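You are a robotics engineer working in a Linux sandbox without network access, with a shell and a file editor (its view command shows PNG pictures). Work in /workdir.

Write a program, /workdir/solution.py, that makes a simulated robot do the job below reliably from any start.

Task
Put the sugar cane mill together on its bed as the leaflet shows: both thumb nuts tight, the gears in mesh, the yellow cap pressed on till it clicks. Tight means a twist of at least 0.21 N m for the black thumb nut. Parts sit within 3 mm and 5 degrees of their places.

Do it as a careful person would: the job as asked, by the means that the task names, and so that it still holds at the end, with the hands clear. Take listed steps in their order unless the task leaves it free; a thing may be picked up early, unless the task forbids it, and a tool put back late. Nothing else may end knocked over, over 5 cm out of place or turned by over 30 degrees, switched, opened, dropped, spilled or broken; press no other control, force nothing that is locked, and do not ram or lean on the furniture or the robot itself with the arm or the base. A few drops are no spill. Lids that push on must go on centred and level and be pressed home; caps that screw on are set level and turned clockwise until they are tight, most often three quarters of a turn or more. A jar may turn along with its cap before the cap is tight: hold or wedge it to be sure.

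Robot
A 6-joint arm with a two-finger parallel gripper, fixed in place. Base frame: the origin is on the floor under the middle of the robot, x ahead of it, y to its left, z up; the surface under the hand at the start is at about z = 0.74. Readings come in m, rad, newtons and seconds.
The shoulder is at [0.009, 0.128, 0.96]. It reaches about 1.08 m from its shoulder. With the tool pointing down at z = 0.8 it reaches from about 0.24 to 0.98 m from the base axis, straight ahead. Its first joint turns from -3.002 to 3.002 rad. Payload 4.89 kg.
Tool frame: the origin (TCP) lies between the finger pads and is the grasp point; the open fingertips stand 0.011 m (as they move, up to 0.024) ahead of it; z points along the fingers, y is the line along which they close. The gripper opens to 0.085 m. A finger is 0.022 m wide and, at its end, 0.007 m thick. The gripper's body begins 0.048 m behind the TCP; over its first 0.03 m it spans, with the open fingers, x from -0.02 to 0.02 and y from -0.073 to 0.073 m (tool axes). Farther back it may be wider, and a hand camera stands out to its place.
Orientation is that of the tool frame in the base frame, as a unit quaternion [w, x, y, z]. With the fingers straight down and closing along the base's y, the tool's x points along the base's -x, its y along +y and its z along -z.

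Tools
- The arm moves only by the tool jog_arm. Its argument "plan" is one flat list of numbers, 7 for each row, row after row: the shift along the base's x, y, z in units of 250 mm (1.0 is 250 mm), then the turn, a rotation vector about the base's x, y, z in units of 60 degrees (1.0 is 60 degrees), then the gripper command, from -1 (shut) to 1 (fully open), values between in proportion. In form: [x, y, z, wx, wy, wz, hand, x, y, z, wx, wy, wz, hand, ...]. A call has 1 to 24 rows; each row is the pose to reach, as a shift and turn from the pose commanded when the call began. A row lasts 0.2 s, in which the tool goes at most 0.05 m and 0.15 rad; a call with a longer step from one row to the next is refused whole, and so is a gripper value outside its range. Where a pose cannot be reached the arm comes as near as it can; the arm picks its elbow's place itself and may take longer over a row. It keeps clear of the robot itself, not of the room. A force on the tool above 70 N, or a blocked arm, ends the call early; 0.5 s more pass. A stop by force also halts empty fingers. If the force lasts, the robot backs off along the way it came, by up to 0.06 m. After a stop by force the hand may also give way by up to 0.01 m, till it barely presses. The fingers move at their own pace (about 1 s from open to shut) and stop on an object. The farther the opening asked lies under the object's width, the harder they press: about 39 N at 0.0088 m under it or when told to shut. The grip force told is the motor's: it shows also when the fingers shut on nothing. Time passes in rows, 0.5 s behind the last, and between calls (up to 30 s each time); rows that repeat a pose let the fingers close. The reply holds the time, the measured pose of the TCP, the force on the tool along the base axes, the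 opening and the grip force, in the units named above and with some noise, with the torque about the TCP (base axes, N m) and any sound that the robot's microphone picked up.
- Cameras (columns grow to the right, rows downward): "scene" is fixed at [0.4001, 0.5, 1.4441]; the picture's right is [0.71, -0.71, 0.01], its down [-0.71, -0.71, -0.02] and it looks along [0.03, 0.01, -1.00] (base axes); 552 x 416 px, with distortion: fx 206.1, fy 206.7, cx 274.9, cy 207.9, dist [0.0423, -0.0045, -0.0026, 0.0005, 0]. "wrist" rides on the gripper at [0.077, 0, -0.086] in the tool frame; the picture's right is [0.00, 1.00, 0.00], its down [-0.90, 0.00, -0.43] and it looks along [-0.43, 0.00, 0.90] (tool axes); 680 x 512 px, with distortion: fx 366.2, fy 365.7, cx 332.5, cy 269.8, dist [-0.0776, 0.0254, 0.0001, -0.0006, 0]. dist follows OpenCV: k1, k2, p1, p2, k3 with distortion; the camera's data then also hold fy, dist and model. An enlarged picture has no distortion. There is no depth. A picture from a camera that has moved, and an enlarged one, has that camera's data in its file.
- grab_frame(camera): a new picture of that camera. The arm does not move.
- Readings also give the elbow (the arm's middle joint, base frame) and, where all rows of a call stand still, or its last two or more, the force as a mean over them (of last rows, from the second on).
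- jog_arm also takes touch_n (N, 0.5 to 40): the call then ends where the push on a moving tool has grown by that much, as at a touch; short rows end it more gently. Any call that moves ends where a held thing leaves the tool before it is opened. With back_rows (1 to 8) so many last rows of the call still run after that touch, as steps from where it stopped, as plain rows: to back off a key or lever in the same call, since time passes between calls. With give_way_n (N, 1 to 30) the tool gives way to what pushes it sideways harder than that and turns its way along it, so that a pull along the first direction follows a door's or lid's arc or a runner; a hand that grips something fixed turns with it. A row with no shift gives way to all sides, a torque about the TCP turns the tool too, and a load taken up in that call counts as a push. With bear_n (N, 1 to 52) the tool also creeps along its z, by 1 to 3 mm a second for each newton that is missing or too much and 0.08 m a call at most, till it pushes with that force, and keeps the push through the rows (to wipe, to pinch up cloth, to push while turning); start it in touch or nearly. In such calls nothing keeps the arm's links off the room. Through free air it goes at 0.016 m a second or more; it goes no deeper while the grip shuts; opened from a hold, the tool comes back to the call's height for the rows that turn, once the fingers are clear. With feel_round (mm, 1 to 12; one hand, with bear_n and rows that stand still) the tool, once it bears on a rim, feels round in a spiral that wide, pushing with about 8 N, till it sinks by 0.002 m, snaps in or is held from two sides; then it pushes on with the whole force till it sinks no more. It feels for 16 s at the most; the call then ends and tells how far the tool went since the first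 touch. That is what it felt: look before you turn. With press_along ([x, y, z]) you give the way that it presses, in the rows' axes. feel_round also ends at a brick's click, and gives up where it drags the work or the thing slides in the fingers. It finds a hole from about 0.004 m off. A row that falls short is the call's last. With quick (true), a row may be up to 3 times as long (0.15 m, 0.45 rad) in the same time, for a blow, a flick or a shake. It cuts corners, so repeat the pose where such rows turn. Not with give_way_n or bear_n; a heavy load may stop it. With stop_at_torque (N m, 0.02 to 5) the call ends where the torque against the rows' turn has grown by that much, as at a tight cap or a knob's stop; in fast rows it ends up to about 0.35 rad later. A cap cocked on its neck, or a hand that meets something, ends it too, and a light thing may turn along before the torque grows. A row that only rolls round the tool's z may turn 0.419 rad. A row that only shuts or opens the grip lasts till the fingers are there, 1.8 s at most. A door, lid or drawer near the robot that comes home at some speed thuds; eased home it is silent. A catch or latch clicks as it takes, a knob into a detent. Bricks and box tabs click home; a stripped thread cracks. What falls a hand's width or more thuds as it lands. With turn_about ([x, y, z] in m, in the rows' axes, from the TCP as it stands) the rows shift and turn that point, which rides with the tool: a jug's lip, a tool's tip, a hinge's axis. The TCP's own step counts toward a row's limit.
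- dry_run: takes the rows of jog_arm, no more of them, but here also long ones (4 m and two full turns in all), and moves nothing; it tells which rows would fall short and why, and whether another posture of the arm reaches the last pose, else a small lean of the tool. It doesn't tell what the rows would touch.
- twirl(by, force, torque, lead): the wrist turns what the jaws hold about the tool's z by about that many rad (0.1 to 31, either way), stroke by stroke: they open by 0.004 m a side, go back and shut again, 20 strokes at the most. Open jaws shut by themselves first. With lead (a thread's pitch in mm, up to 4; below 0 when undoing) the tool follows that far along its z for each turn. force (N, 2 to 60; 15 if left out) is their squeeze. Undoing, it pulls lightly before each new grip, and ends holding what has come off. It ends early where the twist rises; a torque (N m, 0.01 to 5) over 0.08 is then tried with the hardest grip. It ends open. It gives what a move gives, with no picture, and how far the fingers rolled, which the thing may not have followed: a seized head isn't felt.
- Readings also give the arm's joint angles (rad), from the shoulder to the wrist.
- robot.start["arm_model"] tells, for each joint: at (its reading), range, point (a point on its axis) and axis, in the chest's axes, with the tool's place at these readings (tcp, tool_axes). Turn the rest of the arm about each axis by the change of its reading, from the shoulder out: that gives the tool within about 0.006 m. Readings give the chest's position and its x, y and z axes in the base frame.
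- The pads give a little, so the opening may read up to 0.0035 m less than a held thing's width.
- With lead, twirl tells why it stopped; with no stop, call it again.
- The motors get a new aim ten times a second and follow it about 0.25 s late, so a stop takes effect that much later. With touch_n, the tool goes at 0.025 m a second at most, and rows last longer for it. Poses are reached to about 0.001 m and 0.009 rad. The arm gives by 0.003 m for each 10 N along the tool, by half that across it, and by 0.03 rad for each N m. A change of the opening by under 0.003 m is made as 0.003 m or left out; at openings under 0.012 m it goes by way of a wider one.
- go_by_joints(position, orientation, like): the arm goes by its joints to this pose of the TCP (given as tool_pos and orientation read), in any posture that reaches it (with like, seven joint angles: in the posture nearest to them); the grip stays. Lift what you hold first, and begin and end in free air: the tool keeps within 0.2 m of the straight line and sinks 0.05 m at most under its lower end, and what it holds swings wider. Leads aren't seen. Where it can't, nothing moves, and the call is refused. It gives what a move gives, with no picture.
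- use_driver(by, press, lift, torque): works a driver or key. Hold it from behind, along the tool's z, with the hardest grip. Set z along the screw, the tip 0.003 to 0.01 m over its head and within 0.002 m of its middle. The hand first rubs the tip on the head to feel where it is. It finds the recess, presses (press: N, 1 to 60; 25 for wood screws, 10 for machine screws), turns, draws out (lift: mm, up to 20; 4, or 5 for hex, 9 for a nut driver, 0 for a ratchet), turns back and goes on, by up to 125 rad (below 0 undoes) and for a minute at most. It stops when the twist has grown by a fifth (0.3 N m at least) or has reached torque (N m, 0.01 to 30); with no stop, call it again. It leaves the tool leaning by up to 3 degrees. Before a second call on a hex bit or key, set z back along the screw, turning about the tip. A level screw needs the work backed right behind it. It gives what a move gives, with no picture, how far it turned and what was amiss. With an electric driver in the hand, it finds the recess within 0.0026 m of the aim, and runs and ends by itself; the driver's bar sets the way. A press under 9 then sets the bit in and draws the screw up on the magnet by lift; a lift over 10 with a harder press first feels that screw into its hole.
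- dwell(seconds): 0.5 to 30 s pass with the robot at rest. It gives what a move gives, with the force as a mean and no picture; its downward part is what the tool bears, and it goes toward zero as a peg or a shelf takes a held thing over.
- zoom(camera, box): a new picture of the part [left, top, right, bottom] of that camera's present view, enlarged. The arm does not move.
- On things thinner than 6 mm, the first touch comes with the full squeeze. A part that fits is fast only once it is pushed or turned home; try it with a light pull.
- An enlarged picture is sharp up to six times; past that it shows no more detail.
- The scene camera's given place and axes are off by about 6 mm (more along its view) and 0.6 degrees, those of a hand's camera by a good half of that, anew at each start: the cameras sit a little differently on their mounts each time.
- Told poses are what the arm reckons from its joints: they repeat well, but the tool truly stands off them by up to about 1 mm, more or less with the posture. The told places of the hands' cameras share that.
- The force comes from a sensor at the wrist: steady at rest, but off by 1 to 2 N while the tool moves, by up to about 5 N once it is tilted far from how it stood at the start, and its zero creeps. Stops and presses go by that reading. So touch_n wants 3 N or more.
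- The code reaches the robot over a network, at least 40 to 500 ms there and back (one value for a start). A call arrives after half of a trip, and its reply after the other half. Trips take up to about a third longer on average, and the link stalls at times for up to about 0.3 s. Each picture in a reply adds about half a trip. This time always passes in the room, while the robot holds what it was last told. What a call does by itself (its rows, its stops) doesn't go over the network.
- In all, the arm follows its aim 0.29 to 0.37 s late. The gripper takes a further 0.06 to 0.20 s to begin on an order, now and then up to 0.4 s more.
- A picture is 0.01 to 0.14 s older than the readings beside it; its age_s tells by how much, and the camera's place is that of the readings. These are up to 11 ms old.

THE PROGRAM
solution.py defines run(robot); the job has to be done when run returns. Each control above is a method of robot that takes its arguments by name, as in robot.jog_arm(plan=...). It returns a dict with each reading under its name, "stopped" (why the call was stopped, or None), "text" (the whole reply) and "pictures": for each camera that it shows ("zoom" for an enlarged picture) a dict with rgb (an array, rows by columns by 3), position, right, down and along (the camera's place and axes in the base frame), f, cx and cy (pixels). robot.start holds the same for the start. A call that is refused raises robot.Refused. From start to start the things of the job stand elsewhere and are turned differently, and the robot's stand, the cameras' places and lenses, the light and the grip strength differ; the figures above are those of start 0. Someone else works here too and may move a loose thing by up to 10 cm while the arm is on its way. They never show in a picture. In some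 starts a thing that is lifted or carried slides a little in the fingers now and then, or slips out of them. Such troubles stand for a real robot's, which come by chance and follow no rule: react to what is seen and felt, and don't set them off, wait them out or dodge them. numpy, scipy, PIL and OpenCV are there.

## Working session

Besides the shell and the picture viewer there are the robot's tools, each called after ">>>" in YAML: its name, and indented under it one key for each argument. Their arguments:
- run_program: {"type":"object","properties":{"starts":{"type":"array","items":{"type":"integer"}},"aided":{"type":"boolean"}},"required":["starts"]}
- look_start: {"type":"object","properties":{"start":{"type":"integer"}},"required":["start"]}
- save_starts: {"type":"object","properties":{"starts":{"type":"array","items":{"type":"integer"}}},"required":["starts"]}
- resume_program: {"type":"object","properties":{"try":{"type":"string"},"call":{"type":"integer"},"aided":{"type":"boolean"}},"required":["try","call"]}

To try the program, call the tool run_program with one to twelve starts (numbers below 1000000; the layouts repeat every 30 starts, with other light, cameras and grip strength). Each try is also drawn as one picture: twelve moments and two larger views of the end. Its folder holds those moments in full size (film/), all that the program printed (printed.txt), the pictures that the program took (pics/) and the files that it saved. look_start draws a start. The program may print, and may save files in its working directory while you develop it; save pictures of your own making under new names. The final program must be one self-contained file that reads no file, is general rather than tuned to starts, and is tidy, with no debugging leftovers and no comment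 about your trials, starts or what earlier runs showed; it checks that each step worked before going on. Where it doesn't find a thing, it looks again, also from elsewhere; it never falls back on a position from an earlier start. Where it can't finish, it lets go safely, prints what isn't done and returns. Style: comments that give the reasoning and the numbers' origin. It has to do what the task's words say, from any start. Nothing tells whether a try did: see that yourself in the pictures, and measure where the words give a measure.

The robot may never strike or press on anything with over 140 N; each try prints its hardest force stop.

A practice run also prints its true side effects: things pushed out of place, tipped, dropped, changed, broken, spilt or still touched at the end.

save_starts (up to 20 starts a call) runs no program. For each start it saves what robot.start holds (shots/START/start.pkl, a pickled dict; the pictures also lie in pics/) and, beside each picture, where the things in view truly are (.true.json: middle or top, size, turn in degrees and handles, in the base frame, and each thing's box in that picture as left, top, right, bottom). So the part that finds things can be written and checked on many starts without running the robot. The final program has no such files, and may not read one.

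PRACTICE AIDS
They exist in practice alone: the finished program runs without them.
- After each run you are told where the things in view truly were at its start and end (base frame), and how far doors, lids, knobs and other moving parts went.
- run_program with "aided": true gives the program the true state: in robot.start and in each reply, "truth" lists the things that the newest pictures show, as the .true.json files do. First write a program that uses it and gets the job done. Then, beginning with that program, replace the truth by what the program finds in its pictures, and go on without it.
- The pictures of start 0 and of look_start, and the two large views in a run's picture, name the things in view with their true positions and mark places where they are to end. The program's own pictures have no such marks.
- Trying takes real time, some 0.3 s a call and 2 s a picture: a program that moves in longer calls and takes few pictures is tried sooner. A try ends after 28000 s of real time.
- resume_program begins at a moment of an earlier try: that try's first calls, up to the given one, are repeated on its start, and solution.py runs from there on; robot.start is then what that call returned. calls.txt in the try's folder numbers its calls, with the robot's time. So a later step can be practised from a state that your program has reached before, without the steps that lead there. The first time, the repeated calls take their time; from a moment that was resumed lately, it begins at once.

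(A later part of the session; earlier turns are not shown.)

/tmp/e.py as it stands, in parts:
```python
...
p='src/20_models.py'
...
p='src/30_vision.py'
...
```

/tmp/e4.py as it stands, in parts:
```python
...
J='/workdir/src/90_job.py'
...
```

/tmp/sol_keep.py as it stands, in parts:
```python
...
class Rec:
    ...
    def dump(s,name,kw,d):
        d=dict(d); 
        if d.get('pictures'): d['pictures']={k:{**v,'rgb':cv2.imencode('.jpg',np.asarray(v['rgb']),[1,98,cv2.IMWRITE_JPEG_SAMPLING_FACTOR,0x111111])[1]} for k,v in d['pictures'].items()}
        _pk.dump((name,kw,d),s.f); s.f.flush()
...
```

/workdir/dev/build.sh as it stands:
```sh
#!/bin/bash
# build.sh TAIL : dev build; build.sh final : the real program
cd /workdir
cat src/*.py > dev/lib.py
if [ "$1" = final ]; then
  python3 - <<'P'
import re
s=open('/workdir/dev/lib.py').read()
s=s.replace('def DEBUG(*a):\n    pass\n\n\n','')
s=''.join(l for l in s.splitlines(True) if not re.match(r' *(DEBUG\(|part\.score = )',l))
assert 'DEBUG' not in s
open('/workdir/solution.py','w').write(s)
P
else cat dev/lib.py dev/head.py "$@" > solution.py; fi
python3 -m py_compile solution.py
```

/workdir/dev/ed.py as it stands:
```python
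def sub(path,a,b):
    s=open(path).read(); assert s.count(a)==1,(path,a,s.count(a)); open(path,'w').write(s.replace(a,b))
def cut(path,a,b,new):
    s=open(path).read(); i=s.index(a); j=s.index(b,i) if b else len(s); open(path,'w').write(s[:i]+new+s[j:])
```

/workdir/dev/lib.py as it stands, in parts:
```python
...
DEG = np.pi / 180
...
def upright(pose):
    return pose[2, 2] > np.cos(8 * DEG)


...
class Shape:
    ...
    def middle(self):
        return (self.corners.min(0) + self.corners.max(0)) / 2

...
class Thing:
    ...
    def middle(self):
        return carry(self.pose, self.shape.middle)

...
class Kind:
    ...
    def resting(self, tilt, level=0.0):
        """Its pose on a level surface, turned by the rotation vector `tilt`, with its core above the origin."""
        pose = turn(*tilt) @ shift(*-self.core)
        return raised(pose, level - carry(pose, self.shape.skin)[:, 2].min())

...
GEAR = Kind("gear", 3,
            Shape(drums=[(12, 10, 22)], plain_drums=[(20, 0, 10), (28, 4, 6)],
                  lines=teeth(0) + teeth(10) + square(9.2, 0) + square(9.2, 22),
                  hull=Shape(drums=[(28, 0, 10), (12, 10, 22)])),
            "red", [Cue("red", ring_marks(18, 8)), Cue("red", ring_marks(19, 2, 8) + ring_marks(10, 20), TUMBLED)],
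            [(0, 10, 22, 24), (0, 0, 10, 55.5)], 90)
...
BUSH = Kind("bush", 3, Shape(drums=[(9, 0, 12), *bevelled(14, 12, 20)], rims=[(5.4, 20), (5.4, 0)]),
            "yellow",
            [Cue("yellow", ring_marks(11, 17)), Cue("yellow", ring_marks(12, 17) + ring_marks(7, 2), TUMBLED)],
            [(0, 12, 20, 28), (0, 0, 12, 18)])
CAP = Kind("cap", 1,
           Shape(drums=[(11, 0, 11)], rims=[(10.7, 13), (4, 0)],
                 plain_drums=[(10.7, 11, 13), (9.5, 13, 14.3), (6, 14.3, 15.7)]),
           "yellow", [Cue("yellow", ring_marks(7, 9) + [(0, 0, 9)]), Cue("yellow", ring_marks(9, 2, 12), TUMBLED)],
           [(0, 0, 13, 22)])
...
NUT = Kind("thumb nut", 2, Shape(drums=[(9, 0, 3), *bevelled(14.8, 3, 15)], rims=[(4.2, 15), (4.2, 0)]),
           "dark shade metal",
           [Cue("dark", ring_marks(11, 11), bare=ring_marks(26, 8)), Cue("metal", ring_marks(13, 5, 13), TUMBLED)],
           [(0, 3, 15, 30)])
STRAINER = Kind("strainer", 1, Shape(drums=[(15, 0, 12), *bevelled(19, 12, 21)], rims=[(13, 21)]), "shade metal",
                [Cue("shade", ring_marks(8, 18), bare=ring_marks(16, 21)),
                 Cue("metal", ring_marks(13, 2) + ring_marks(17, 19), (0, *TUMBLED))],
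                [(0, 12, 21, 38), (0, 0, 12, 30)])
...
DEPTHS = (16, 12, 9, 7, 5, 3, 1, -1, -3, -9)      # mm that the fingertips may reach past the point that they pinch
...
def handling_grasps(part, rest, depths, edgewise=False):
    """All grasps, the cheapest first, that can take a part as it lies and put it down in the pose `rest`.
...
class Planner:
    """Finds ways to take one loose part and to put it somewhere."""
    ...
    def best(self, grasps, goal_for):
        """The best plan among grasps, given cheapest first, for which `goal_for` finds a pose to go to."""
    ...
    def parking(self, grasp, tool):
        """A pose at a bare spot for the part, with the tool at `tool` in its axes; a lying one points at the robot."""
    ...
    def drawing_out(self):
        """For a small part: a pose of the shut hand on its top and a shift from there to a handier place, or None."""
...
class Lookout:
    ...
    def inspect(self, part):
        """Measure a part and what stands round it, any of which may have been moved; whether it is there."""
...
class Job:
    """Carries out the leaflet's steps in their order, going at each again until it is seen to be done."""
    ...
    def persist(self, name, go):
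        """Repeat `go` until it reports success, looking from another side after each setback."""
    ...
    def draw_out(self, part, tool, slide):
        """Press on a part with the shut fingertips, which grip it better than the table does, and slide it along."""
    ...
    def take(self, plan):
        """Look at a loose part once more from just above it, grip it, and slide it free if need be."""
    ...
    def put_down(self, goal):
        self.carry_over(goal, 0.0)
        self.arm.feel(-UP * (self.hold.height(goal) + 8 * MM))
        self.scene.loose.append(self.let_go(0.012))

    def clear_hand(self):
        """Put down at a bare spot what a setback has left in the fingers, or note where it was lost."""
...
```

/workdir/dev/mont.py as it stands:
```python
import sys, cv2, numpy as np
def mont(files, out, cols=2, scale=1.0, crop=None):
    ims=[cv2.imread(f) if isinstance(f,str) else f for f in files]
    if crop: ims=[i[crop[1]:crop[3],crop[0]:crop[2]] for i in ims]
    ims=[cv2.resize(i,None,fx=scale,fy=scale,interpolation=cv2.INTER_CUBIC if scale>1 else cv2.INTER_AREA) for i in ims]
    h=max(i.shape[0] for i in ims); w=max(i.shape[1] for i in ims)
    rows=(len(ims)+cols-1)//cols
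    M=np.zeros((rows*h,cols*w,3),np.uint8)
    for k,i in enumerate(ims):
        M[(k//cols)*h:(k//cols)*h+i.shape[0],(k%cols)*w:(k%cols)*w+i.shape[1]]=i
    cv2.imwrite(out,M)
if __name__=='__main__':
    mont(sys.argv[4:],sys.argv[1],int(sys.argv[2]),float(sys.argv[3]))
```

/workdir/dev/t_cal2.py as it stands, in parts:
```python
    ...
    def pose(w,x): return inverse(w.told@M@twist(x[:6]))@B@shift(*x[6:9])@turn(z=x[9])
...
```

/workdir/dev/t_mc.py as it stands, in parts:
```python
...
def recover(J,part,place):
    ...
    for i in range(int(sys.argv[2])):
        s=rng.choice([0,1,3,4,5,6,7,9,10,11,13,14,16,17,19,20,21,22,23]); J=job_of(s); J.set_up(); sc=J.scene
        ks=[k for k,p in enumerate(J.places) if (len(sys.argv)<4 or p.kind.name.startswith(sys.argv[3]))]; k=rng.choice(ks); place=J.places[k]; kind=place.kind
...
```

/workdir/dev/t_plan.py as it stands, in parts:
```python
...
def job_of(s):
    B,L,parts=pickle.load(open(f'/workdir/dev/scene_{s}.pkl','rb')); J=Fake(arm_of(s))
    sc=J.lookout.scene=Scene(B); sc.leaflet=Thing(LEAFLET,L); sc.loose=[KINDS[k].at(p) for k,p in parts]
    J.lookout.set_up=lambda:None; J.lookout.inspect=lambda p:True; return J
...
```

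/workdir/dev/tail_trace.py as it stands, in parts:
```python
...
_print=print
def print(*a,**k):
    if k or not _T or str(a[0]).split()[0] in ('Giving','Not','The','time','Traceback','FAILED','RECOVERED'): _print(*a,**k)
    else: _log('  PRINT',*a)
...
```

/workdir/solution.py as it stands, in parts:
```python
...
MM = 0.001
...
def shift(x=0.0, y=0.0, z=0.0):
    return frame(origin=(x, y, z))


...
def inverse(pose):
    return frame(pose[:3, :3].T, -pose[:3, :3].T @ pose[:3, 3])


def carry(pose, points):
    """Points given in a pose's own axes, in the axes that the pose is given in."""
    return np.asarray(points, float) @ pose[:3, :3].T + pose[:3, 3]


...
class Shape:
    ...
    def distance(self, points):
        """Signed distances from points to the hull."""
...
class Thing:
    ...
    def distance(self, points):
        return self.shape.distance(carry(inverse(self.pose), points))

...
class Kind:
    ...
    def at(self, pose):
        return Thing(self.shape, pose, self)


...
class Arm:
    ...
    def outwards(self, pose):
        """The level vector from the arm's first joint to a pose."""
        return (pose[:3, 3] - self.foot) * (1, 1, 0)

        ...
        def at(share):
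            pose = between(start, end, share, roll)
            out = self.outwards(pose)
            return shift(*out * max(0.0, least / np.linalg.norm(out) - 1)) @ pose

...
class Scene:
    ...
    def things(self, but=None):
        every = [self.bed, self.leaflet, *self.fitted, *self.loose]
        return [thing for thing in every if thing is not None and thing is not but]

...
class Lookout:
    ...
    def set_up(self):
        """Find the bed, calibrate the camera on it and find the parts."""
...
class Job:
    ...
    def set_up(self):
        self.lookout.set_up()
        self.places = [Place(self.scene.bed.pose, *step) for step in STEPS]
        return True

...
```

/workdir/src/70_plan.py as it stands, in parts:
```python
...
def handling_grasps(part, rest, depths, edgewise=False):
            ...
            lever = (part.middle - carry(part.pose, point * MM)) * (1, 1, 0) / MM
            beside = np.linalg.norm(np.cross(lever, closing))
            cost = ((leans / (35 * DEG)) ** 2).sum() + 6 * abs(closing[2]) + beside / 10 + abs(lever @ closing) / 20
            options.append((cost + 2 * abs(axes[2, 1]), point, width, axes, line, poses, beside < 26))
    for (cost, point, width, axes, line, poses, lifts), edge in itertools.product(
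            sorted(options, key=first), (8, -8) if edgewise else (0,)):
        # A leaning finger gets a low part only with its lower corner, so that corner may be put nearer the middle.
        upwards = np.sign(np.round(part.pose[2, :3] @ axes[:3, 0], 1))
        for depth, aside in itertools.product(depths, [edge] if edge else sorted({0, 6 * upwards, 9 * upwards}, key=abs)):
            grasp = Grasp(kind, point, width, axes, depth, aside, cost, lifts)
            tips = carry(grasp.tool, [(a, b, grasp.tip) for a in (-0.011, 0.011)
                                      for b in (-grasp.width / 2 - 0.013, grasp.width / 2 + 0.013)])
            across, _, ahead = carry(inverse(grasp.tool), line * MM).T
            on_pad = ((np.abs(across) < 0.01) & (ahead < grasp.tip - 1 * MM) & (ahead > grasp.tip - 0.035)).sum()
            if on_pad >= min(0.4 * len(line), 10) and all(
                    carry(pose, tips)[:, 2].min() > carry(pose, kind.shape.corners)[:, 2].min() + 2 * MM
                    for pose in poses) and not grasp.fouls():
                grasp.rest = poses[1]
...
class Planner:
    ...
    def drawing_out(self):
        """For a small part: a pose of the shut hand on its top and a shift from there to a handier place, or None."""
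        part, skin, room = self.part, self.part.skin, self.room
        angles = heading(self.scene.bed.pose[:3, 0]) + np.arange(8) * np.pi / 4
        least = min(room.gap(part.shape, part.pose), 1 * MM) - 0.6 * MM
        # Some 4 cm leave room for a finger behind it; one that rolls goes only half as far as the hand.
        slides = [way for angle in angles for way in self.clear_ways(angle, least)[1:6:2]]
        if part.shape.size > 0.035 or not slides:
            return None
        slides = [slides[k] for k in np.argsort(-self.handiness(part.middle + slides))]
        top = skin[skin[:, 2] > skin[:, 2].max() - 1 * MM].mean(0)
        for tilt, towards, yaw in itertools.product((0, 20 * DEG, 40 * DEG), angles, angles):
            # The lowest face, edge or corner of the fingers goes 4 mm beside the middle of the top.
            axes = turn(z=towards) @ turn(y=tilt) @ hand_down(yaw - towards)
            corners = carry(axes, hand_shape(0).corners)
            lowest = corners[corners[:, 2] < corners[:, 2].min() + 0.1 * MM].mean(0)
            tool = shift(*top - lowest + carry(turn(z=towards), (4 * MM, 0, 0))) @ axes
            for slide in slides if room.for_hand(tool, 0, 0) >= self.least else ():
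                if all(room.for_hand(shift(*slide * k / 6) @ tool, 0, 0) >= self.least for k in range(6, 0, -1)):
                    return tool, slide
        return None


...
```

```bash
cd /workdir && cat dev/head.py && cat > dev/tail_draw.py <<'E'
_prod=itertools.product
def _assemble(self):
    self.persist("finding the mill", self.set_up)
    sc=self.scene; x=sc.bed.pose[0,3]; mode=0 if abs(x-.72)<.02 else 1 if abs(x-.474)<.02 else 2
    try: self.persist("clearing round the bed", self.clear_ground)
    except GiveUp as e: print('Giving',e)
    def near(kind): return min((p for p in sc.loose if p.kind is kind and upright(p.pose)),key=lambda p:abs(np.linalg.norm(p.middle[:2])-.65))
    for kind,tilt in {0:[(CAP,0),(BUSH,0),(NUT,0),(STRAINER,0),(GEAR,0)],1:[(CAP,20),(BUSH,20),(NUT,40),(GEAR,40),(STRAINER,20)],2:[(CAP,None),(BUSH,None),(NUT,None),(GEAR,None),(STRAINER,None)]}[mode]:
        try:
            part=near(kind); self.lookout.inspect(part); p0=part.middle; P=Planner(self.arm,sc,part)
            if tilt is None:
                plan=P.best(handling_grasps(part,kind.resting((0,0,0),sc.level),DEPTHS,True),lambda plan:P.parking(plan.grasp,plan.grasp.tool))
                self.take(plan); self.put_down(plan.goal); part=sc.loose[-1]; p1=part.middle; ok=self.lookout.inspect(part)
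                _print('RESULT edge',kind.name,ok,((part.middle-p1)*1e3).round(1)); continue
            itertools.product=lambda *a,**k:_prod((tilt*DEG,),*a[1:]) if a and isinstance(a[0],tuple) and a[0]==(0,20*DEG,40*DEG) else _prod(*a,**k)
            way=P.drawing_out(); itertools.product=_prod
            if not way: _print('RESULT none',kind.name); continue
            self.draw_out(part,*way); ok=self.lookout.inspect(part); new=min((p for p in sc.loose if p.kind is kind),key=lambda p:np.linalg.norm(p.middle-p0-way[1]))
            _print('RESULT draw',kind.name,tilt,'asked',(way[1]*1e3).round(),ok,'went',((new.middle-p0)*1e3).round(1),'upright',upright(new.pose))
        except Setback as e: _print('RESULT setback',kind.name,e); self.clear_hand()
Job.assemble=_assemble
E
dev/build.sh dev/tail_trace.py dev/tail_draw.py
```

```text
# ---- dev harness ----
import pickle as _pk, time as _time, os as _os, traceback as _tb
class Rec:
    def __init__(s,robot):
        s._r=robot; s.start=robot.start; s.Refused=robot.Refused; s.n=0; s.time=robot.start['time']; s.f=open('rec.pkl','wb'); s.dump('start',{},robot.start)
    def dump(s,name,kw,d):
        d=dict(d); 
        if d.get('pictures'): d['pictures']={k:{**v,'rgb':cv2.imencode('.jpg',np.asarray(v['rgb']),[1,98,cv2.IMWRITE_JPEG_SAMPLING_FACTOR,0x111111])[1]} for k,v in d['pictures'].items()}
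        _pk.dump((name,kw,d),s.f); s.f.flush()
    def __getattr__(s,name):
        fn=getattr(s._r,name)
        def call(**kw):
            d=fn(**kw); s.n+=1; s.time=d.get('time',s.time); s.dump(name,kw,d); s.last=d
            if d.get('heard') or d.get('stopped') and 'force on the tool changed' not in d['stopped']: _log('      **',name,d.get('heard'),d.get('stopped'))
            return d
        return call
np.set_printoptions(precision=2,suppress=True,linewidth=200,legacy='1.25')
```

>>> run_program:
  starts: [24,26,22]

```text
start 24: the program ran to its end; ended at 345 s after 128 calls; force stops 0; side effects: none; picture: runs/028_start24/film.png
truly, at the start (base frame, m): brass bush middle [0.522, 0.621, 0.75], turned -66.0 degrees; pale side roller middle [0.638, 0.775, 0.794], turned 130.0 degrees; red gear middle [0.78, 0.123, 0.751], turned -84.0 degrees; brass bush middle [0.799, 0.439, 0.75], turned -19.0 degrees; dark king roller middle [0.582, 0.504, 0.806], turned 129.0 degrees; red gear middle [0.688, 0.095, 0.751], turned -35.0 degrees; brass bush middle [0.552, 0.337, 0.75], turned 89.0 degrees; pale side roller middle [0.609, 0.588, 0.794], turned 46.0 degrees; red gear middle [0.583, -0.097, 0.751], turned -39.0 degrees; juice strainer middle [0.688, 0.552, 0.75], turned 170.0 degrees; spacer pillar middle [0.534, 0.681, 0.775], turned 115.0 degrees; spacer pillar middle [0.552, 0.425, 0.775], turned -4.0 degrees; green top plate middle [0.894, 0.016, 0.745], turned -110.0 degrees; mill crank middle [0.544, 0.122, 0.769], turned -93.0 degrees; black thumb nut middle [0.502, 0.017, 0.747], turned -35.0 degrees; black thumb nut middle [0.622, 0.328, 0.747], turned 100.0 degrees
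truly, at the end (base frame, m): brass bush middle [0.522, 0.621, 0.75], turned -66.0 degrees; pale side roller middle [0.638, 0.775, 0.794], turned 130.0 degrees; red gear middle [0.78, 0.123, 0.751], turned -84.0 degrees; brass bush middle [0.799, 0.439, 0.75], turned -19.0 degrees; dark king roller middle [0.582, 0.504, 0.806], turned 129.0 degrees; red gear middle [0.661, 0.067, 0.751], turned -35.0 degrees; brass bush middle [0.539, 0.323, 0.75], turned 89.0 degrees; pale side roller middle [0.609, 0.588, 0.794], turned 46.0 degrees; red gear middle [0.583, -0.097, 0.751], turned -39.0 degrees; juice strainer middle [0.688, 0.573, 0.75], turned 170.0 degrees; spacer pillar middle [0.534, 0.681, 0.775], turned 115.0 degrees; spacer pillar middle [0.552, 0.425, 0.775], turned -4.0 degrees; green top plate middle [0.894, 0.016, 0.745], turned -110.0 degrees; mill crank middle [0.544, 0.122, 0.769], turned -93.0 degrees; black thumb nut middle [0.502, 0.017, 0.747], turned -35.0 degrees; black thumb nut middle [0.753, -0.001, 0.747], turned 71.0 degrees
RESULT draw cap 0 asked [-28.  28.   0.] True went [-25.7  26.3  -0.3] upright True
RESULT draw bush 0 asked [-14. -14.   0.] True went [-13.  -13.4   0.1] upright True
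RESULT draw thumb nut 0 asked [ 14. -14.   0.] True went [ 13.9 -14.3  -0. ] upright True
RESULT draw strainer 0 asked [ 0. 20.  0.] True went [-0.4 20.8 -0.1] upright True
RESULT draw gear 0 asked [-28. -28.   0.] True went [-26.6 -27.3   0. ] upright True
Not fitted: strainer, bush, bush, bush, king roller, side roller, side roller, pillar, pillar, top plate, thumb nut, thumb nut, gear, gear, gear, crank, cap
time 345.0 calls 128

start 26: the program ran to its end; ended at 563 s after 172 calls; force stops 0; side effects: none; picture: runs/028_start26/film.png
truly, at the start (base frame, m): brass bush middle [0.093, 0.757, 0.75], turned -162.0 degrees; pale side roller middle [0.158, 0.821, 0.763], turned 146.0 degrees; red gear middle [0.764, 0.403, 0.751], turned -164.0 degrees; brass bush middle [0.288, 0.701, 0.75], turned 116.0 degrees; dark king roller middle [0.467, 0.764, 0.806], turned -40.0 degrees; red gear middle [0.624, 0.313, 0.751], turned 157.0 degrees; brass bush middle [0.279, 0.578, 0.75], turned 83.0 degrees; pale side roller middle [0.368, 0.574, 0.794], turned 145.0 degrees; red gear middle [0.707, 0.219, 0.751], turned -72.0 degrees; juice strainer middle [0.315, 0.915, 0.75], turned -30.0 degrees; spacer pillar middle [0.315, 0.619, 0.775], turned -88.0 degrees; spacer pillar middle [0.084, 0.841, 0.751], turned 123.0 degrees; green top plate middle [0.623, 0.605, 0.745], turned -37.0 degrees; mill crank middle [0.442, 0.393, 0.769], turned -36.0 degrees; black thumb nut middle [0.529, 0.323, 0.747], turned -72.0 degrees; black thumb nut middle [0.419, 0.528, 0.747], turned -176.0 degrees
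truly, at the end (base frame, m): brass bush middle [0.093, 0.757, 0.75], turned -162.0 degrees; pale side roller middle [0.158, 0.821, 0.763], turned 146.0 degrees; red gear middle [0.764, 0.403, 0.751], turned -164.0 degrees; brass bush middle [0.288, 0.701, 0.75], turned 116.0 degrees; dark king roller middle [0.467, 0.764, 0.806], turned -40.0 degrees; red gear middle [0.645, 0.313, 0.751], turned 157.0 degrees; brass bush middle [0.236, 0.536, 0.75], turned 83.0 degrees; pale side roller middle [0.368, 0.574, 0.794], turned 145.0 degrees; red gear middle [0.707, 0.219, 0.751], turned -72.0 degrees; juice strainer middle [0.325, 0.905, 0.75], turned -30.0 degrees; spacer pillar middle [0.315, 0.619, 0.775], turned -88.0 degrees; spacer pillar middle [0.084, 0.841, 0.751], turned 123.0 degrees; green top plate middle [0.623, 0.605, 0.745], turned -37.0 degrees; mill crank middle [0.442, 0.393, 0.769], turned -36.0 degrees; black thumb nut middle [0.554, 0.352, 0.747], turned -74.0 degrees; black thumb nut middle [0.671, 0.409, 0.747], turned -26.0 degrees
RESULT draw cap 20 asked [  0. -60.   0.] True went [  0.4 -59.4  -0.3] upright True
RESULT draw bush 20 asked [-42. -43.   0.] True went [-42.5 -42.2   0. ] upright True
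RESULT draw thumb nut 40 asked [42. 43.  0.] False went [24.6 28.1  0.5] upright True
RESULT draw gear 40 asked [20.  0.  0.] True went [20.5  0.4  0. ] upright True
RESULT draw strainer 20 asked [ 14. -14.   0.] True went [ 10.8 -10.3   0.1] upright True
Not fitted: strainer, bush, bush, bush, king roller, side roller, side roller, pillar, pillar, top plate, thumb nut, thumb nut, gear, gear, gear, crank, cap
time 563.1 calls 172

start 22: the program ran to its end; ended at 288 s after 150 calls; force stops 0; side effects: none; picture: runs/028_start22/film.png
truly, at the start (base frame, m): brass bush middle [0.314, 0.782, 0.75], turned -131.0 degrees; pale side roller middle [0.464, 0.69, 0.794], turned -102.0 degrees; red gear middle [0.631, 0.212, 0.751], turned -20.0 degrees; brass bush middle [0.534, 0.497, 0.75], turned 144.0 degrees; dark king roller middle [0.536, 0.579, 0.806], turned 66.0 degrees; red gear middle [0.489, 0.23, 0.751], turned 48.0 degrees; brass bush middle [0.202, 0.636, 0.75], turned 0.0 degrees; pale side roller middle [0.279, 0.542, 0.794], turned 79.0 degrees; red gear middle [0.675, 0.431, 0.751], turned 55.0 degrees; juice strainer middle [0.309, 0.421, 0.75], turned 152.0 degrees; spacer pillar middle [0.202, 0.517, 0.775], turned 92.0 degrees; spacer pillar middle [0.247, 0.453, 0.775], turned 162.0 degrees; green top plate middle [0.821, 0.09, 0.745], turned -131.0 degrees; mill crank middle [0.375, 0.286, 0.769], turned -48.0 degrees; black thumb nut middle [0.776, 0.361, 0.747], turned 114.0 degrees; black thumb nut middle [0.867, 0.012, 0.747], turned 142.0 degrees
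truly, at the end (base frame, m): brass bush middle [0.314, 0.782, 0.75], turned -131.0 degrees; pale side roller middle [0.464, 0.69, 0.794], turned -102.0 degrees; red gear middle [0.672, 0.126, 0.751], turned -29.0 degrees; brass bush middle [0.534, 0.497, 0.75], turned 144.0 degrees; dark king roller middle [0.536, 0.579, 0.806], turned 66.0 degrees; red gear middle [0.489, 0.23, 0.751], turned 48.0 degrees; brass bush middle [0.161, 0.672, 0.75], turned 0.0 degrees; pale side roller middle [0.279, 0.542, 0.794], turned 79.0 degrees; red gear middle [0.675, 0.431, 0.751], turned 55.0 degrees; juice strainer middle [0.075, 0.653, 0.75], turned 152.0 degrees; spacer pillar middle [0.202, 0.517, 0.775], turned 92.0 degrees; spacer pillar middle [0.247, 0.453, 0.775], turned 162.0 degrees; green top plate middle [0.821, 0.09, 0.745], turned -131.0 degrees; mill crank middle [0.375, 0.286, 0.769], turned -48.0 degrees; black thumb nut middle [0.795, 0.284, 0.747], turned 114.0 degrees; black thumb nut middle [0.867, 0.012, 0.747], turned 142.0 degrees
RESULT edge cap True [ 0.7  0.2 -0.2]
RESULT edge bush True [-0.2  0.7 -0.2]
RESULT edge thumb nut True [0.8 0.1 0. ]
RESULT edge gear True [ 0.6 -0.1  0. ]
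RESULT edge strainer True [ 0.5  0.4 -0.2]
Not fitted: strainer, bush, bush, bush, king roller, side roller, side roller, pillar, pillar, top plate, thumb nut, thumb nut, gear, gear, gear, crank, cap
time 287.8 calls 150
```

```bash
cd /workdir/dev && python - <<'E'
from ed import *
p='../src/70_plan.py'
sub(p,'''        # Some 4 cm leave room for a finger behind it; one that rolls goes only half as far as the hand.
''','''        # Shifts of 2, 4 and 6 cm: the shortest leaves room for a finger behind the part.
''')
sub(p,'''        for depth, aside in itertools.product(depths, [edge] if edge else sorted({0, 6 * upwards, 9 * upwards}, key=abs)):
''','''        asides = [edge] if edgewise else sorted({0, 6 * upwards, 9 * upwards}, key=abs)
        for depth, aside in itertools.product(depths, asides):
''')
sub('t_mc.py',"20,21,22,23]","20,21,22,23,24,25]")
E
cat > t_moved.py <<'E'
from t_mc import *
rng=np.random.RandomState(int(sys.argv[1]))
for i in range(int(sys.argv[2])):
    s=rng.choice([0,1,3,4,5,6,7,9,10,11,13,14,16,17,19,20,21,22,23,24,25]); J=job_of(s); J.set_up(); sc=J.scene
    k=rng.randint(len(J.places)); place=J.places[k]; part=None
    for p in J.places[:k+1]:
        same=[q for q in sc.loose if q.kind is p.kind]; part=same[rng.randint(len(same))] if same else None
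        if part: sc.loose.remove(part)
        if p is not place: sc.fitted.append(p.kind.at(p.pose))
    if part is None: continue
    for _ in range(50):
        a=rng.uniform(0,6.28); new=part.kind.at(shift(*rng.uniform(.04,.1)*np.array([np.cos(a),np.sin(a)]))@part.pose)
        if min(min(t.distance(new.skin).min(),new.distance(t.skin).min()) for t in sc.things())>2*MM: break
    else: continue
    sc.loose.append(new); where=(carry(inverse(sc.bed.pose),new.middle)*1e3).round(); t=time.time(); pose=new.pose; r=np.linalg.norm(J.arm.outwards(shift(*new.middle)))
    steps=recover(J,new,place)
    if '<<' in steps[-1]: pickle.dump((s,k,pose),open(f'/workdir/dev/mc/mc_{sys.argv[1]}_{i}.pkl','wb'))
    print(i,'lay',s,'step',k,new.kind.name,where,'r',r.round(2),'up',upright(pose),round(time.time()-t),steps,flush=True)
E
cd /workdir; dev/build.sh final && wc -l solution.py && awk 'length>120' solution.py | wc -l && cp solution.py dev/solution_029.py && cp -r src dev/src_bak10; cd dev; export OMP_NUM_THREADS=1 OPENBLAS_NUM_THREADS=1; (nohup timeout 2400 nice python t_moved.py 201 3000 > /tmp/mv201.txt 2>&1 &) ; sleep 20; cat /tmp/mv201.txt | head
```

```text
2300 solution.py
0
0 lay 0 step 9 top plate [320. 118. -29.] r 0.95 up True 0 ['w44 0', 'FIT']
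1 lay 20 step 3 bush [-503.  216.  -24.] r 0.88 up True 0 ['FIT']
2 lay 1 step 0 strainer [-518.    6.  -24.] r 0.95 up True 1 ['w38 0', 'FIT']
3 lay 6 step 16 cap [ 341. -138.  -26.] r 0.59 up True 0 ['FIT']
4 lay 7 step 16 cap [233.   2. -26.] r 0.88 up True 0 ['FIT']
5 lay 14 step 4 king roller [-141. -253.  -12.] r 0.51 up False 0 ['w46 0', 'FIT']
6 lay 6 step 0 strainer [-40. 177. -24.] r 0.86 up True 0 ['FIT']
7 lay 13 step 10 thumb nut [453. 142. -26.] r 0.91 up True 0 ['FIT']
8 lay 19 step 10 thumb nut [ 225. -275.  -27.] r 0.41 up True 0 ['FIT']
9 lay 22 step 2 bush [-434.  -27.  -24.] r 0.71 up True 0 ['FIT']
```

>>> run_program:
  starts: [24,27,28,29]

```text
start 24: the program ran to its end; ended at 1443 s after 427 calls; force stops 0; side effects: none; picture: runs/029_start24/film.png
truly, at the start (base frame, m): brass bush middle [0.522, 0.621, 0.75], turned -66.0 degrees; pale side roller middle [0.638, 0.775, 0.794], turned 130.0 degrees; red gear middle [0.78, 0.123, 0.751], turned -84.0 degrees; brass bush middle [0.799, 0.439, 0.75], turned -19.0 degrees; dark king roller middle [0.582, 0.504, 0.806], turned 129.0 degrees; red gear middle [0.688, 0.095, 0.751], turned -35.0 degrees; brass bush middle [0.552, 0.337, 0.75], turned 89.0 degrees; pale side roller middle [0.609, 0.588, 0.794], turned 46.0 degrees; red gear middle [0.583, -0.097, 0.751], turned -39.0 degrees; juice strainer middle [0.688, 0.552, 0.75], turned 170.0 degrees; spacer pillar middle [0.534, 0.681, 0.775], turned 115.0 degrees; spacer pillar middle [0.552, 0.425, 0.775], turned -4.0 degrees; green top plate middle [0.894, 0.016, 0.745], turned -110.0 degrees; mill crank middle [0.544, 0.122, 0.769], turned -93.0 degrees; black thumb nut middle [0.502, 0.017,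 0.747], turned -35.0 degrees; black thumb nut middle [0.622, 0.328, 0.747], turned 100.0 degrees
truly, at the end (base frame, m): pale side roller middle [0.721, 0.3, 0.82], turned -75.0 degrees; red gear middle [0.72, 0.35, 0.865], turned -90.0 degrees; dark king roller middle [0.72, 0.349, 0.832], turned 90.0 degrees; red gear middle [0.721, 0.399, 0.865], turned 15.0 degrees; pale side roller middle [0.721, 0.399, 0.82], turned 105.0 degrees; red gear middle [0.721, 0.3, 0.865], turned 15.0 degrees; juice strainer middle [0.668, 0.35, 0.772], turned 170.0 degrees; spacer pillar middle [0.72, 0.245, 0.809], turned 102.0 degrees; spacer pillar middle [0.72, 0.455, 0.809], turned -17.0 degrees; green top plate middle [0.72, 0.35, 0.849], turned -90.0 degrees; mill crank middle [0.719, 0.296, 0.905], turned -90.0 degrees; black thumb nut middle [0.72, 0.245, 0.861], turned -43.0 degrees; black thumb nut middle [0.72, 0.455, 0.861], turned 78.0 degrees; yellow crank cap middle [0.72, 0.349, 0.897], turned 173.0 degrees; mill leaflet middle [0.943, 0.467, 0.873], turned -92.0 degrees; roller rack middle [0.75, 0.67, 0.749], turned -90.0 degrees
strainer: fitted
bush: fitted
bush: fitted
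bush: fitted
king roller: fitted
side roller: fitted
side roller: fitted
pillar: fitted
pillar: fitted
top plate: fitted
thumb nut: fitted
thumb nut: fitted
gear: fitted
gear: fitted
gear: fitted
crank: fitted
cap: fitted
The mill is together: nuts tight, cap clicked on.

start 27: the program ran to its end; ended at 1333 s after 453 calls; force stops 0; side effects: none; picture: runs/029_start27/film.png
truly, at the start (base frame, m): brass bush middle [0.414, 0.498, 0.75], turned -38.0 degrees; pale side roller middle [0.37, 0.886, 0.794], turned 146.0 degrees; red gear middle [0.551, 0.389, 0.751], turned 116.0 degrees; brass bush middle [0.136, 0.701, 0.75], turned 65.0 degrees; dark king roller middle [0.48, 0.806, 0.806], turned 72.0 degrees; red gear middle [0.874, 0.373, 0.751], turned 130.0 degrees; brass bush middle [0.185, 0.754, 0.75], turned -158.0 degrees; pale side roller middle [0.034, 0.807, 0.794], turned -178.0 degrees; red gear middle [0.694, 0.489, 0.751], turned 16.0 degrees; juice strainer middle [0.282, 0.549, 0.75], turned -30.0 degrees; spacer pillar middle [0.377, 0.564, 0.775], turned -94.0 degrees; spacer pillar middle [0.224, 0.784, 0.775], turned -22.0 degrees; green top plate middle [0.682, 0.178, 0.745], turned 141.0 degrees; mill crank middle [0.502, 0.63, 0.769], turned 57.0 degrees; black thumb nut middle [0.515, 0.278, 0.747], turned -76.0 degrees; black thumb nut middle [0.435, 0.415, 0.747], turned 89.0 degrees
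truly, at the end (base frame, m): pale side roller middle [0.544, 0.545, 0.82], turned -30.0 degrees; red gear middle [0.509, 0.58, 0.865], turned 135.0 degrees; dark king roller middle [0.509, 0.58, 0.832], turned 45.0 degrees; red gear middle [0.544, 0.545, 0.865], turned 150.0 degrees; pale side roller middle [0.473, 0.616, 0.82], turned 60.0 degrees; red gear middle [0.474, 0.616, 0.865], turned 60.0 degrees; juice strainer middle [0.472, 0.543, 0.772], turned -45.0 degrees; green top plate middle [0.509, 0.58, 0.849], turned -45.0 degrees; mill crank middle [0.547, 0.543, 0.905], turned -45.0 degrees; black thumb nut middle [0.583, 0.506, 0.861], turned -87.0 degrees; black thumb nut middle [0.435, 0.654, 0.861], turned 77.0 degrees; yellow crank cap middle [0.509, 0.58, 0.897], turned -116.0 degrees; mill leaflet middle [0.796, 0.684, 0.873], turned -44.0 degrees; roller rack middle [0.304, 0.827, 0.749], turned -45.0 degrees
strainer: fitted
bush: fitted
bush: fitted
bush: fitted
king roller: fitted
side roller: fitted
side roller: fitted
pillar: fitted
pillar: fitted
top plate: fitted
thumb nut: fitted
thumb nut: fitted
gear: fitted
gear: fitted
gear: fitted
crank: it is no longer where it was
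crank: fitted
cap: fitted
The mill is together: nuts tight, cap clicked on.

start 28: the program ran to its end; ended at 2160 s after 635 calls; force stops 0; side effects: none; picture: runs/029_start28/film.png
truly, at the start (base frame, m): brass bush middle [0.514, -0.301, 0.75], turned -179.0 degrees; pale side roller middle [0.779, -0.053, 0.794], turned -102.0 degrees; red gear middle [0.323, -0.444, 0.751], turned 108.0 degrees; brass bush middle [0.553, -0.065, 0.75], turned -74.0 degrees; dark king roller middle [0.54, -0.154, 0.806], turned -4.0 degrees; red gear middle [0.297, -0.548, 0.751], turned -141.0 degrees; brass bush middle [0.484, -0.223, 0.75], turned -66.0 degrees; pale side roller middle [0.803, -0.302, 0.794], turned 40.0 degrees; red gear middle [0.082, -0.612, 0.751], turned 130.0 degrees; juice strainer middle [0.935, -0.208, 0.75], turned -38.0 degrees; spacer pillar middle [0.375, -0.34, 0.775], turned 2.0 degrees; spacer pillar middle [0.556, -0.26, 0.775], turned 36.0 degrees; green top plate middle [0.273, -0.677, 0.745], turned 47.0 degrees; mill crank middle [0.619, -0.455, 0.769], turned 5.0 degrees; black thumb nut middle [0.237, -0.594, 0.747], turned -110.0 degrees; black thumb nut middle [0.209, -0.447, 0.747], turned 126.0 degrees
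truly, at the end (base frame, m): pale side roller middle [0.51, -0.439, 0.82], turned -125.0 degrees; red gear middle [0.545, -0.403, 0.865], turned 138.0 degrees; dark king roller middle [0.545, -0.403, 0.832], turned -44.0 degrees; red gear middle [0.58, -0.367, 0.865], turned -121.0 degrees; pale side roller middle [0.58, -0.367, 0.82], turned -32.0 degrees; red gear middle [0.51, -0.439, 0.865], turned 150.0 degrees; juice strainer middle [0.508, -0.367, 0.772], turned -53.0 degrees; spacer pillar middle [0.47, -0.478, 0.809], turned -28.0 degrees; spacer pillar middle [0.619, -0.329, 0.809], turned 51.0 degrees; green top plate middle [0.545, -0.403, 0.849], turned -135.0 degrees; mill crank middle [0.506, -0.441, 0.905], turned -136.0 degrees; black thumb nut middle [0.47, -0.477, 0.861], turned -94.0 degrees; black thumb nut middle [0.619, -0.329, 0.861], turned 130.0 degrees; yellow crank cap middle [0.545, -0.403, 0.897], turned 9.0 degrees; roller rack middle [0.795, -0.204, 0.749], turned -136.0 degrees
strainer: fitted
bush: fitted
bush: fitted
bush: fitted
king roller: fitted
side roller: fitted
side roller: a move ended early: stopped in row 10: the held thing left the tool; the commanded pose is now the measured one
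side roller: fitted
pillar: fitted
pillar: fitted
top plate: the top plate is no longer where it was
top plate: it would not go down to its seat
top plate: a move ended early: stopped in row 6: the held thing left the tool; the commanded pose is now the measured one
top plate: fitted
thumb nut: fitted
thumb nut: fitted
gear: fitted
gear: fitted
gear: fitted
crank: it is no longer where it was
crank: fitted
cap: fitted
The mill is together: nuts tight, cap clicked on.

start 29: the program ran to its end; ended at 1358 s after 429 calls; force stops 0; side effects: none; picture: runs/029_start29/film.png
truly, at the start (base frame, m): brass bush middle [0.452, 0.001, 0.75], turned -57.0 degrees; pale side roller middle [0.856, 0.236, 0.794], turned -104.0 degrees; red gear middle [0.571, -0.12, 0.751], turned 90.0 degrees; brass bush middle [0.889, 0.328, 0.75], turned -136.0 degrees; dark king roller middle [0.528, -0.004, 0.763], turned -91.0 degrees; red gear middle [0.58, -0.398, 0.751], turned -84.0 degrees; brass bush middle [0.58, 0.146, 0.75], turned -69.0 degrees; pale side roller middle [0.635, 0.236, 0.794], turned 57.0 degrees; red gear middle [0.633, -0.258, 0.751], turned 85.0 degrees; juice strainer middle [0.829, 0.311, 0.75], turned -16.0 degrees; spacer pillar middle [0.488, 0.252, 0.775], turned -82.0 degrees; spacer pillar middle [0.547, 0.347, 0.775], turned -77.0 degrees; green top plate middle [0.811, -0.149, 0.745], turned -112.0 degrees; mill crank middle [0.82, 0.042, 0.769], turned 42.0 degrees; black thumb nut middle [0.709, -0.418, 0.747], turned 85.0 degrees; black thumb nut middle [0.769, -0.469, 0.747], turned 3.0 degrees
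truly, at the end (base frame, m): pale side roller middle [0.72, -0.1, 0.82], turned -165.0 degrees; red gear middle [0.72, -0.05, 0.865], turned 90.0 degrees; dark king roller middle [0.72, -0.05, 0.832], turned 90.0 degrees; red gear middle [0.72, -0.101, 0.865], turned -75.0 degrees; pale side roller middle [0.72, 0.0, 0.82], turned -75.0 degrees; red gear middle [0.72, 0.0, 0.865], turned 105.0 degrees; juice strainer middle [0.668, -0.05, 0.772], turned -1.0 degrees; spacer pillar middle [0.72, 0.055, 0.809], turned -82.0 degrees; spacer pillar middle [0.721, -0.155, 0.809], turned -137.0 degrees; green top plate middle [0.72, -0.05, 0.849], turned 90.0 degrees; mill crank middle [0.72, -0.103, 0.905], turned -90.0 degrees; black thumb nut middle [0.72, 0.055, 0.861], turned 82.0 degrees; black thumb nut middle [0.72, -0.155, 0.861], turned -3.0 degrees; yellow crank cap middle [0.72, -0.05, 0.897], turned -148.0 degrees; mill leaflet middle [1.023, -0.018, 0.873], turned -92.0 degrees; roller rack middle [0.75, 0.27, 0.749], turned -90.0 degrees
strainer: fitted
bush: the bush is no longer where it was
bush: it is no longer where it was
bush: fitted
bush: fitted
bush: fitted
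king roller: fitted
side roller: fitted
side roller: fitted
pillar: fitted
pillar: fitted
top plate: fitted
thumb nut: fitted
thumb nut: fitted
gear: fitted
gear: fitted
gear: fitted
crank: fitted
cap: fitted
The mill is together: nuts tight, cap clicked on.
```

View /workdir/runs/029_start28/film.png

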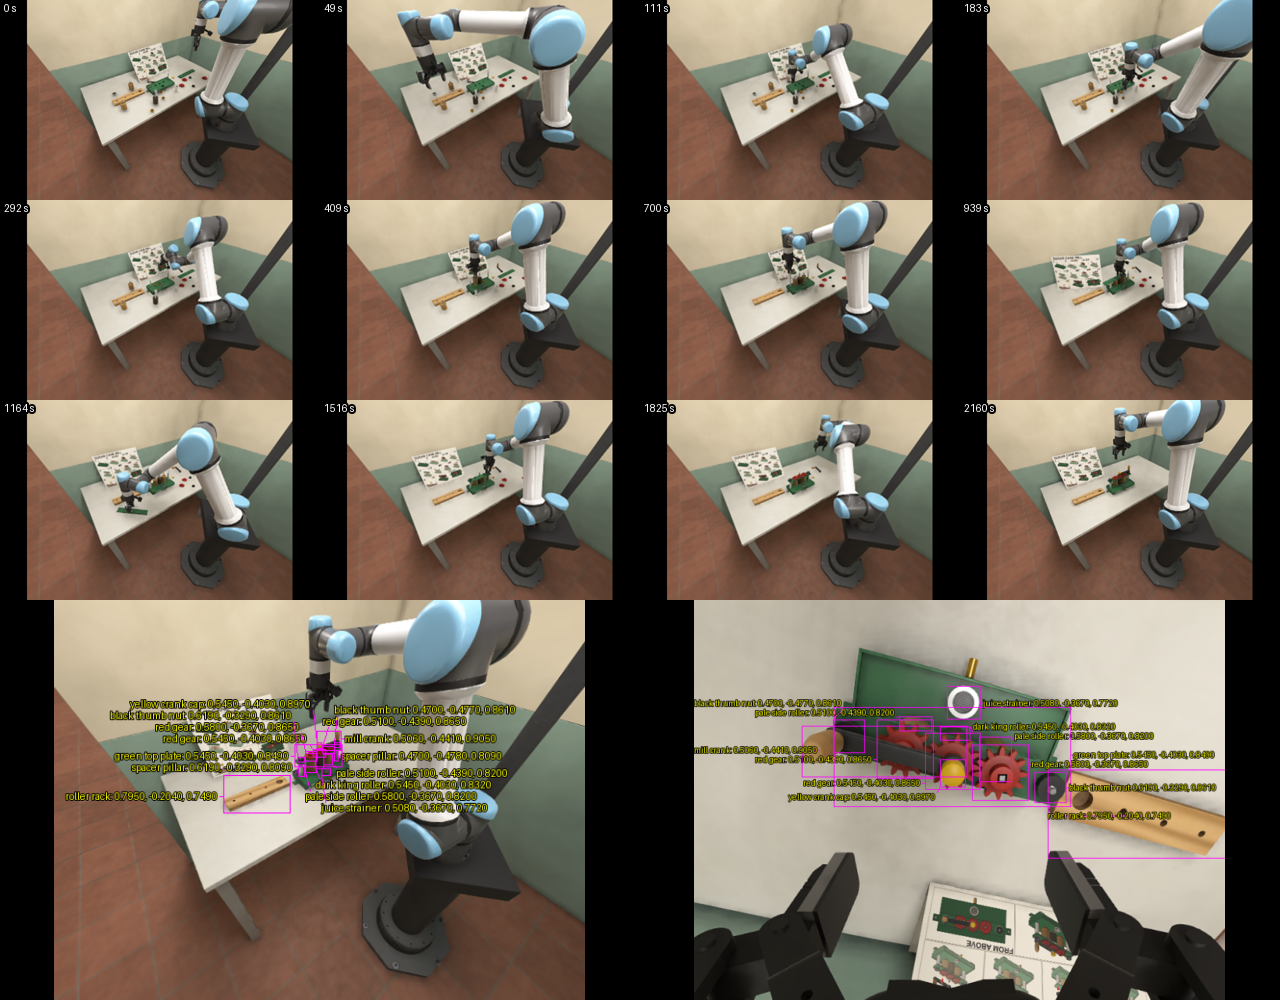

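```bash
wc -l /tmp/mv201.txt; grep '<<' /tmp/mv201.txt | cut -c1-170; grep -c Traceback /tmp/mv201.txt
```

```text
1408 /tmp/mv201.txt
111 lay 13 step 1 bush [-448.  167.  -24.] r 1.1 up True 115 ['NONE <<<<<']
305 lay 24 step 3 bush [-108.  165.  -24.] r 0.94 up True 33 ['NONE <<<<<']
412 lay 1 step 0 strainer [-590.  126.  -24.] r 1.09 up True 65 ['NONE <<<<<']
441 lay 10 step 9 top plate [418. 229. -29.] r 1.03 up True 39 ['NONE <<<<<']
543 lay 24 step 3 bush [-46. 166. -24.] r 0.92 up True 37 ['NONE <<<<<']
572 lay 3 step 1 bush [-130.  194.  -24.] r 0.82 up True 34 ['NONE <<<<<']
593 lay 25 step 6 side roller [-383.  239.  -11.] r 1.11 up False 46 ['NONE <<<<<']
650 lay 19 step 5 side roller [-199.  259.   18.] r 1.0 up True 111 ['NONE <<<<<']
1029 lay 17 step 11 thumb nut [252. 241. -26.] r 0.92 up True 23 ['NONE <<<<<']
1142 lay 25 step 6 side roller [-410.  197.  -11.] r 1.08 up False 47 ['NONE <<<<<']
1247 lay 13 step 1 bush [-323.  171.  -24.] r 1.04 up True 201 ['pillar w22 0', 'NONE <<<<<']
1264 lay 7 step 14 gear [272. 174. -23.] r 1.03 up True 125 ['NONE <<<<<']
1288 lay 10 step 9 top plate [439. 262. -29.] r 1.07 up True 62 ['NONE <<<<<']
1379 lay 16 step 4 king roller [-306.  267.  -11.] r 1.01 up False 65 ['side roller w46 90', 'NONE <<<<<']
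0
```

```bash
cd /workdir && ls runs/029_start28/film && cd dev && python - <<'E'
from util import *
F=sorted(glob.glob('/workdir/runs/029_start28/film/*'))
mont([cv2.imread(f) for f in (F[0],F[6],F[7],F[11])],'/tmp/a.png',2,1.3)
E
```

```text
00_0s.png
01_49s.png
02_111s.png
03_183s.png
04_292s.png
05_409s.png
06_700s.png
07_939s.png
08_1164s.png
09_1516s.png
10_1825s.png
11_2160s.png
```

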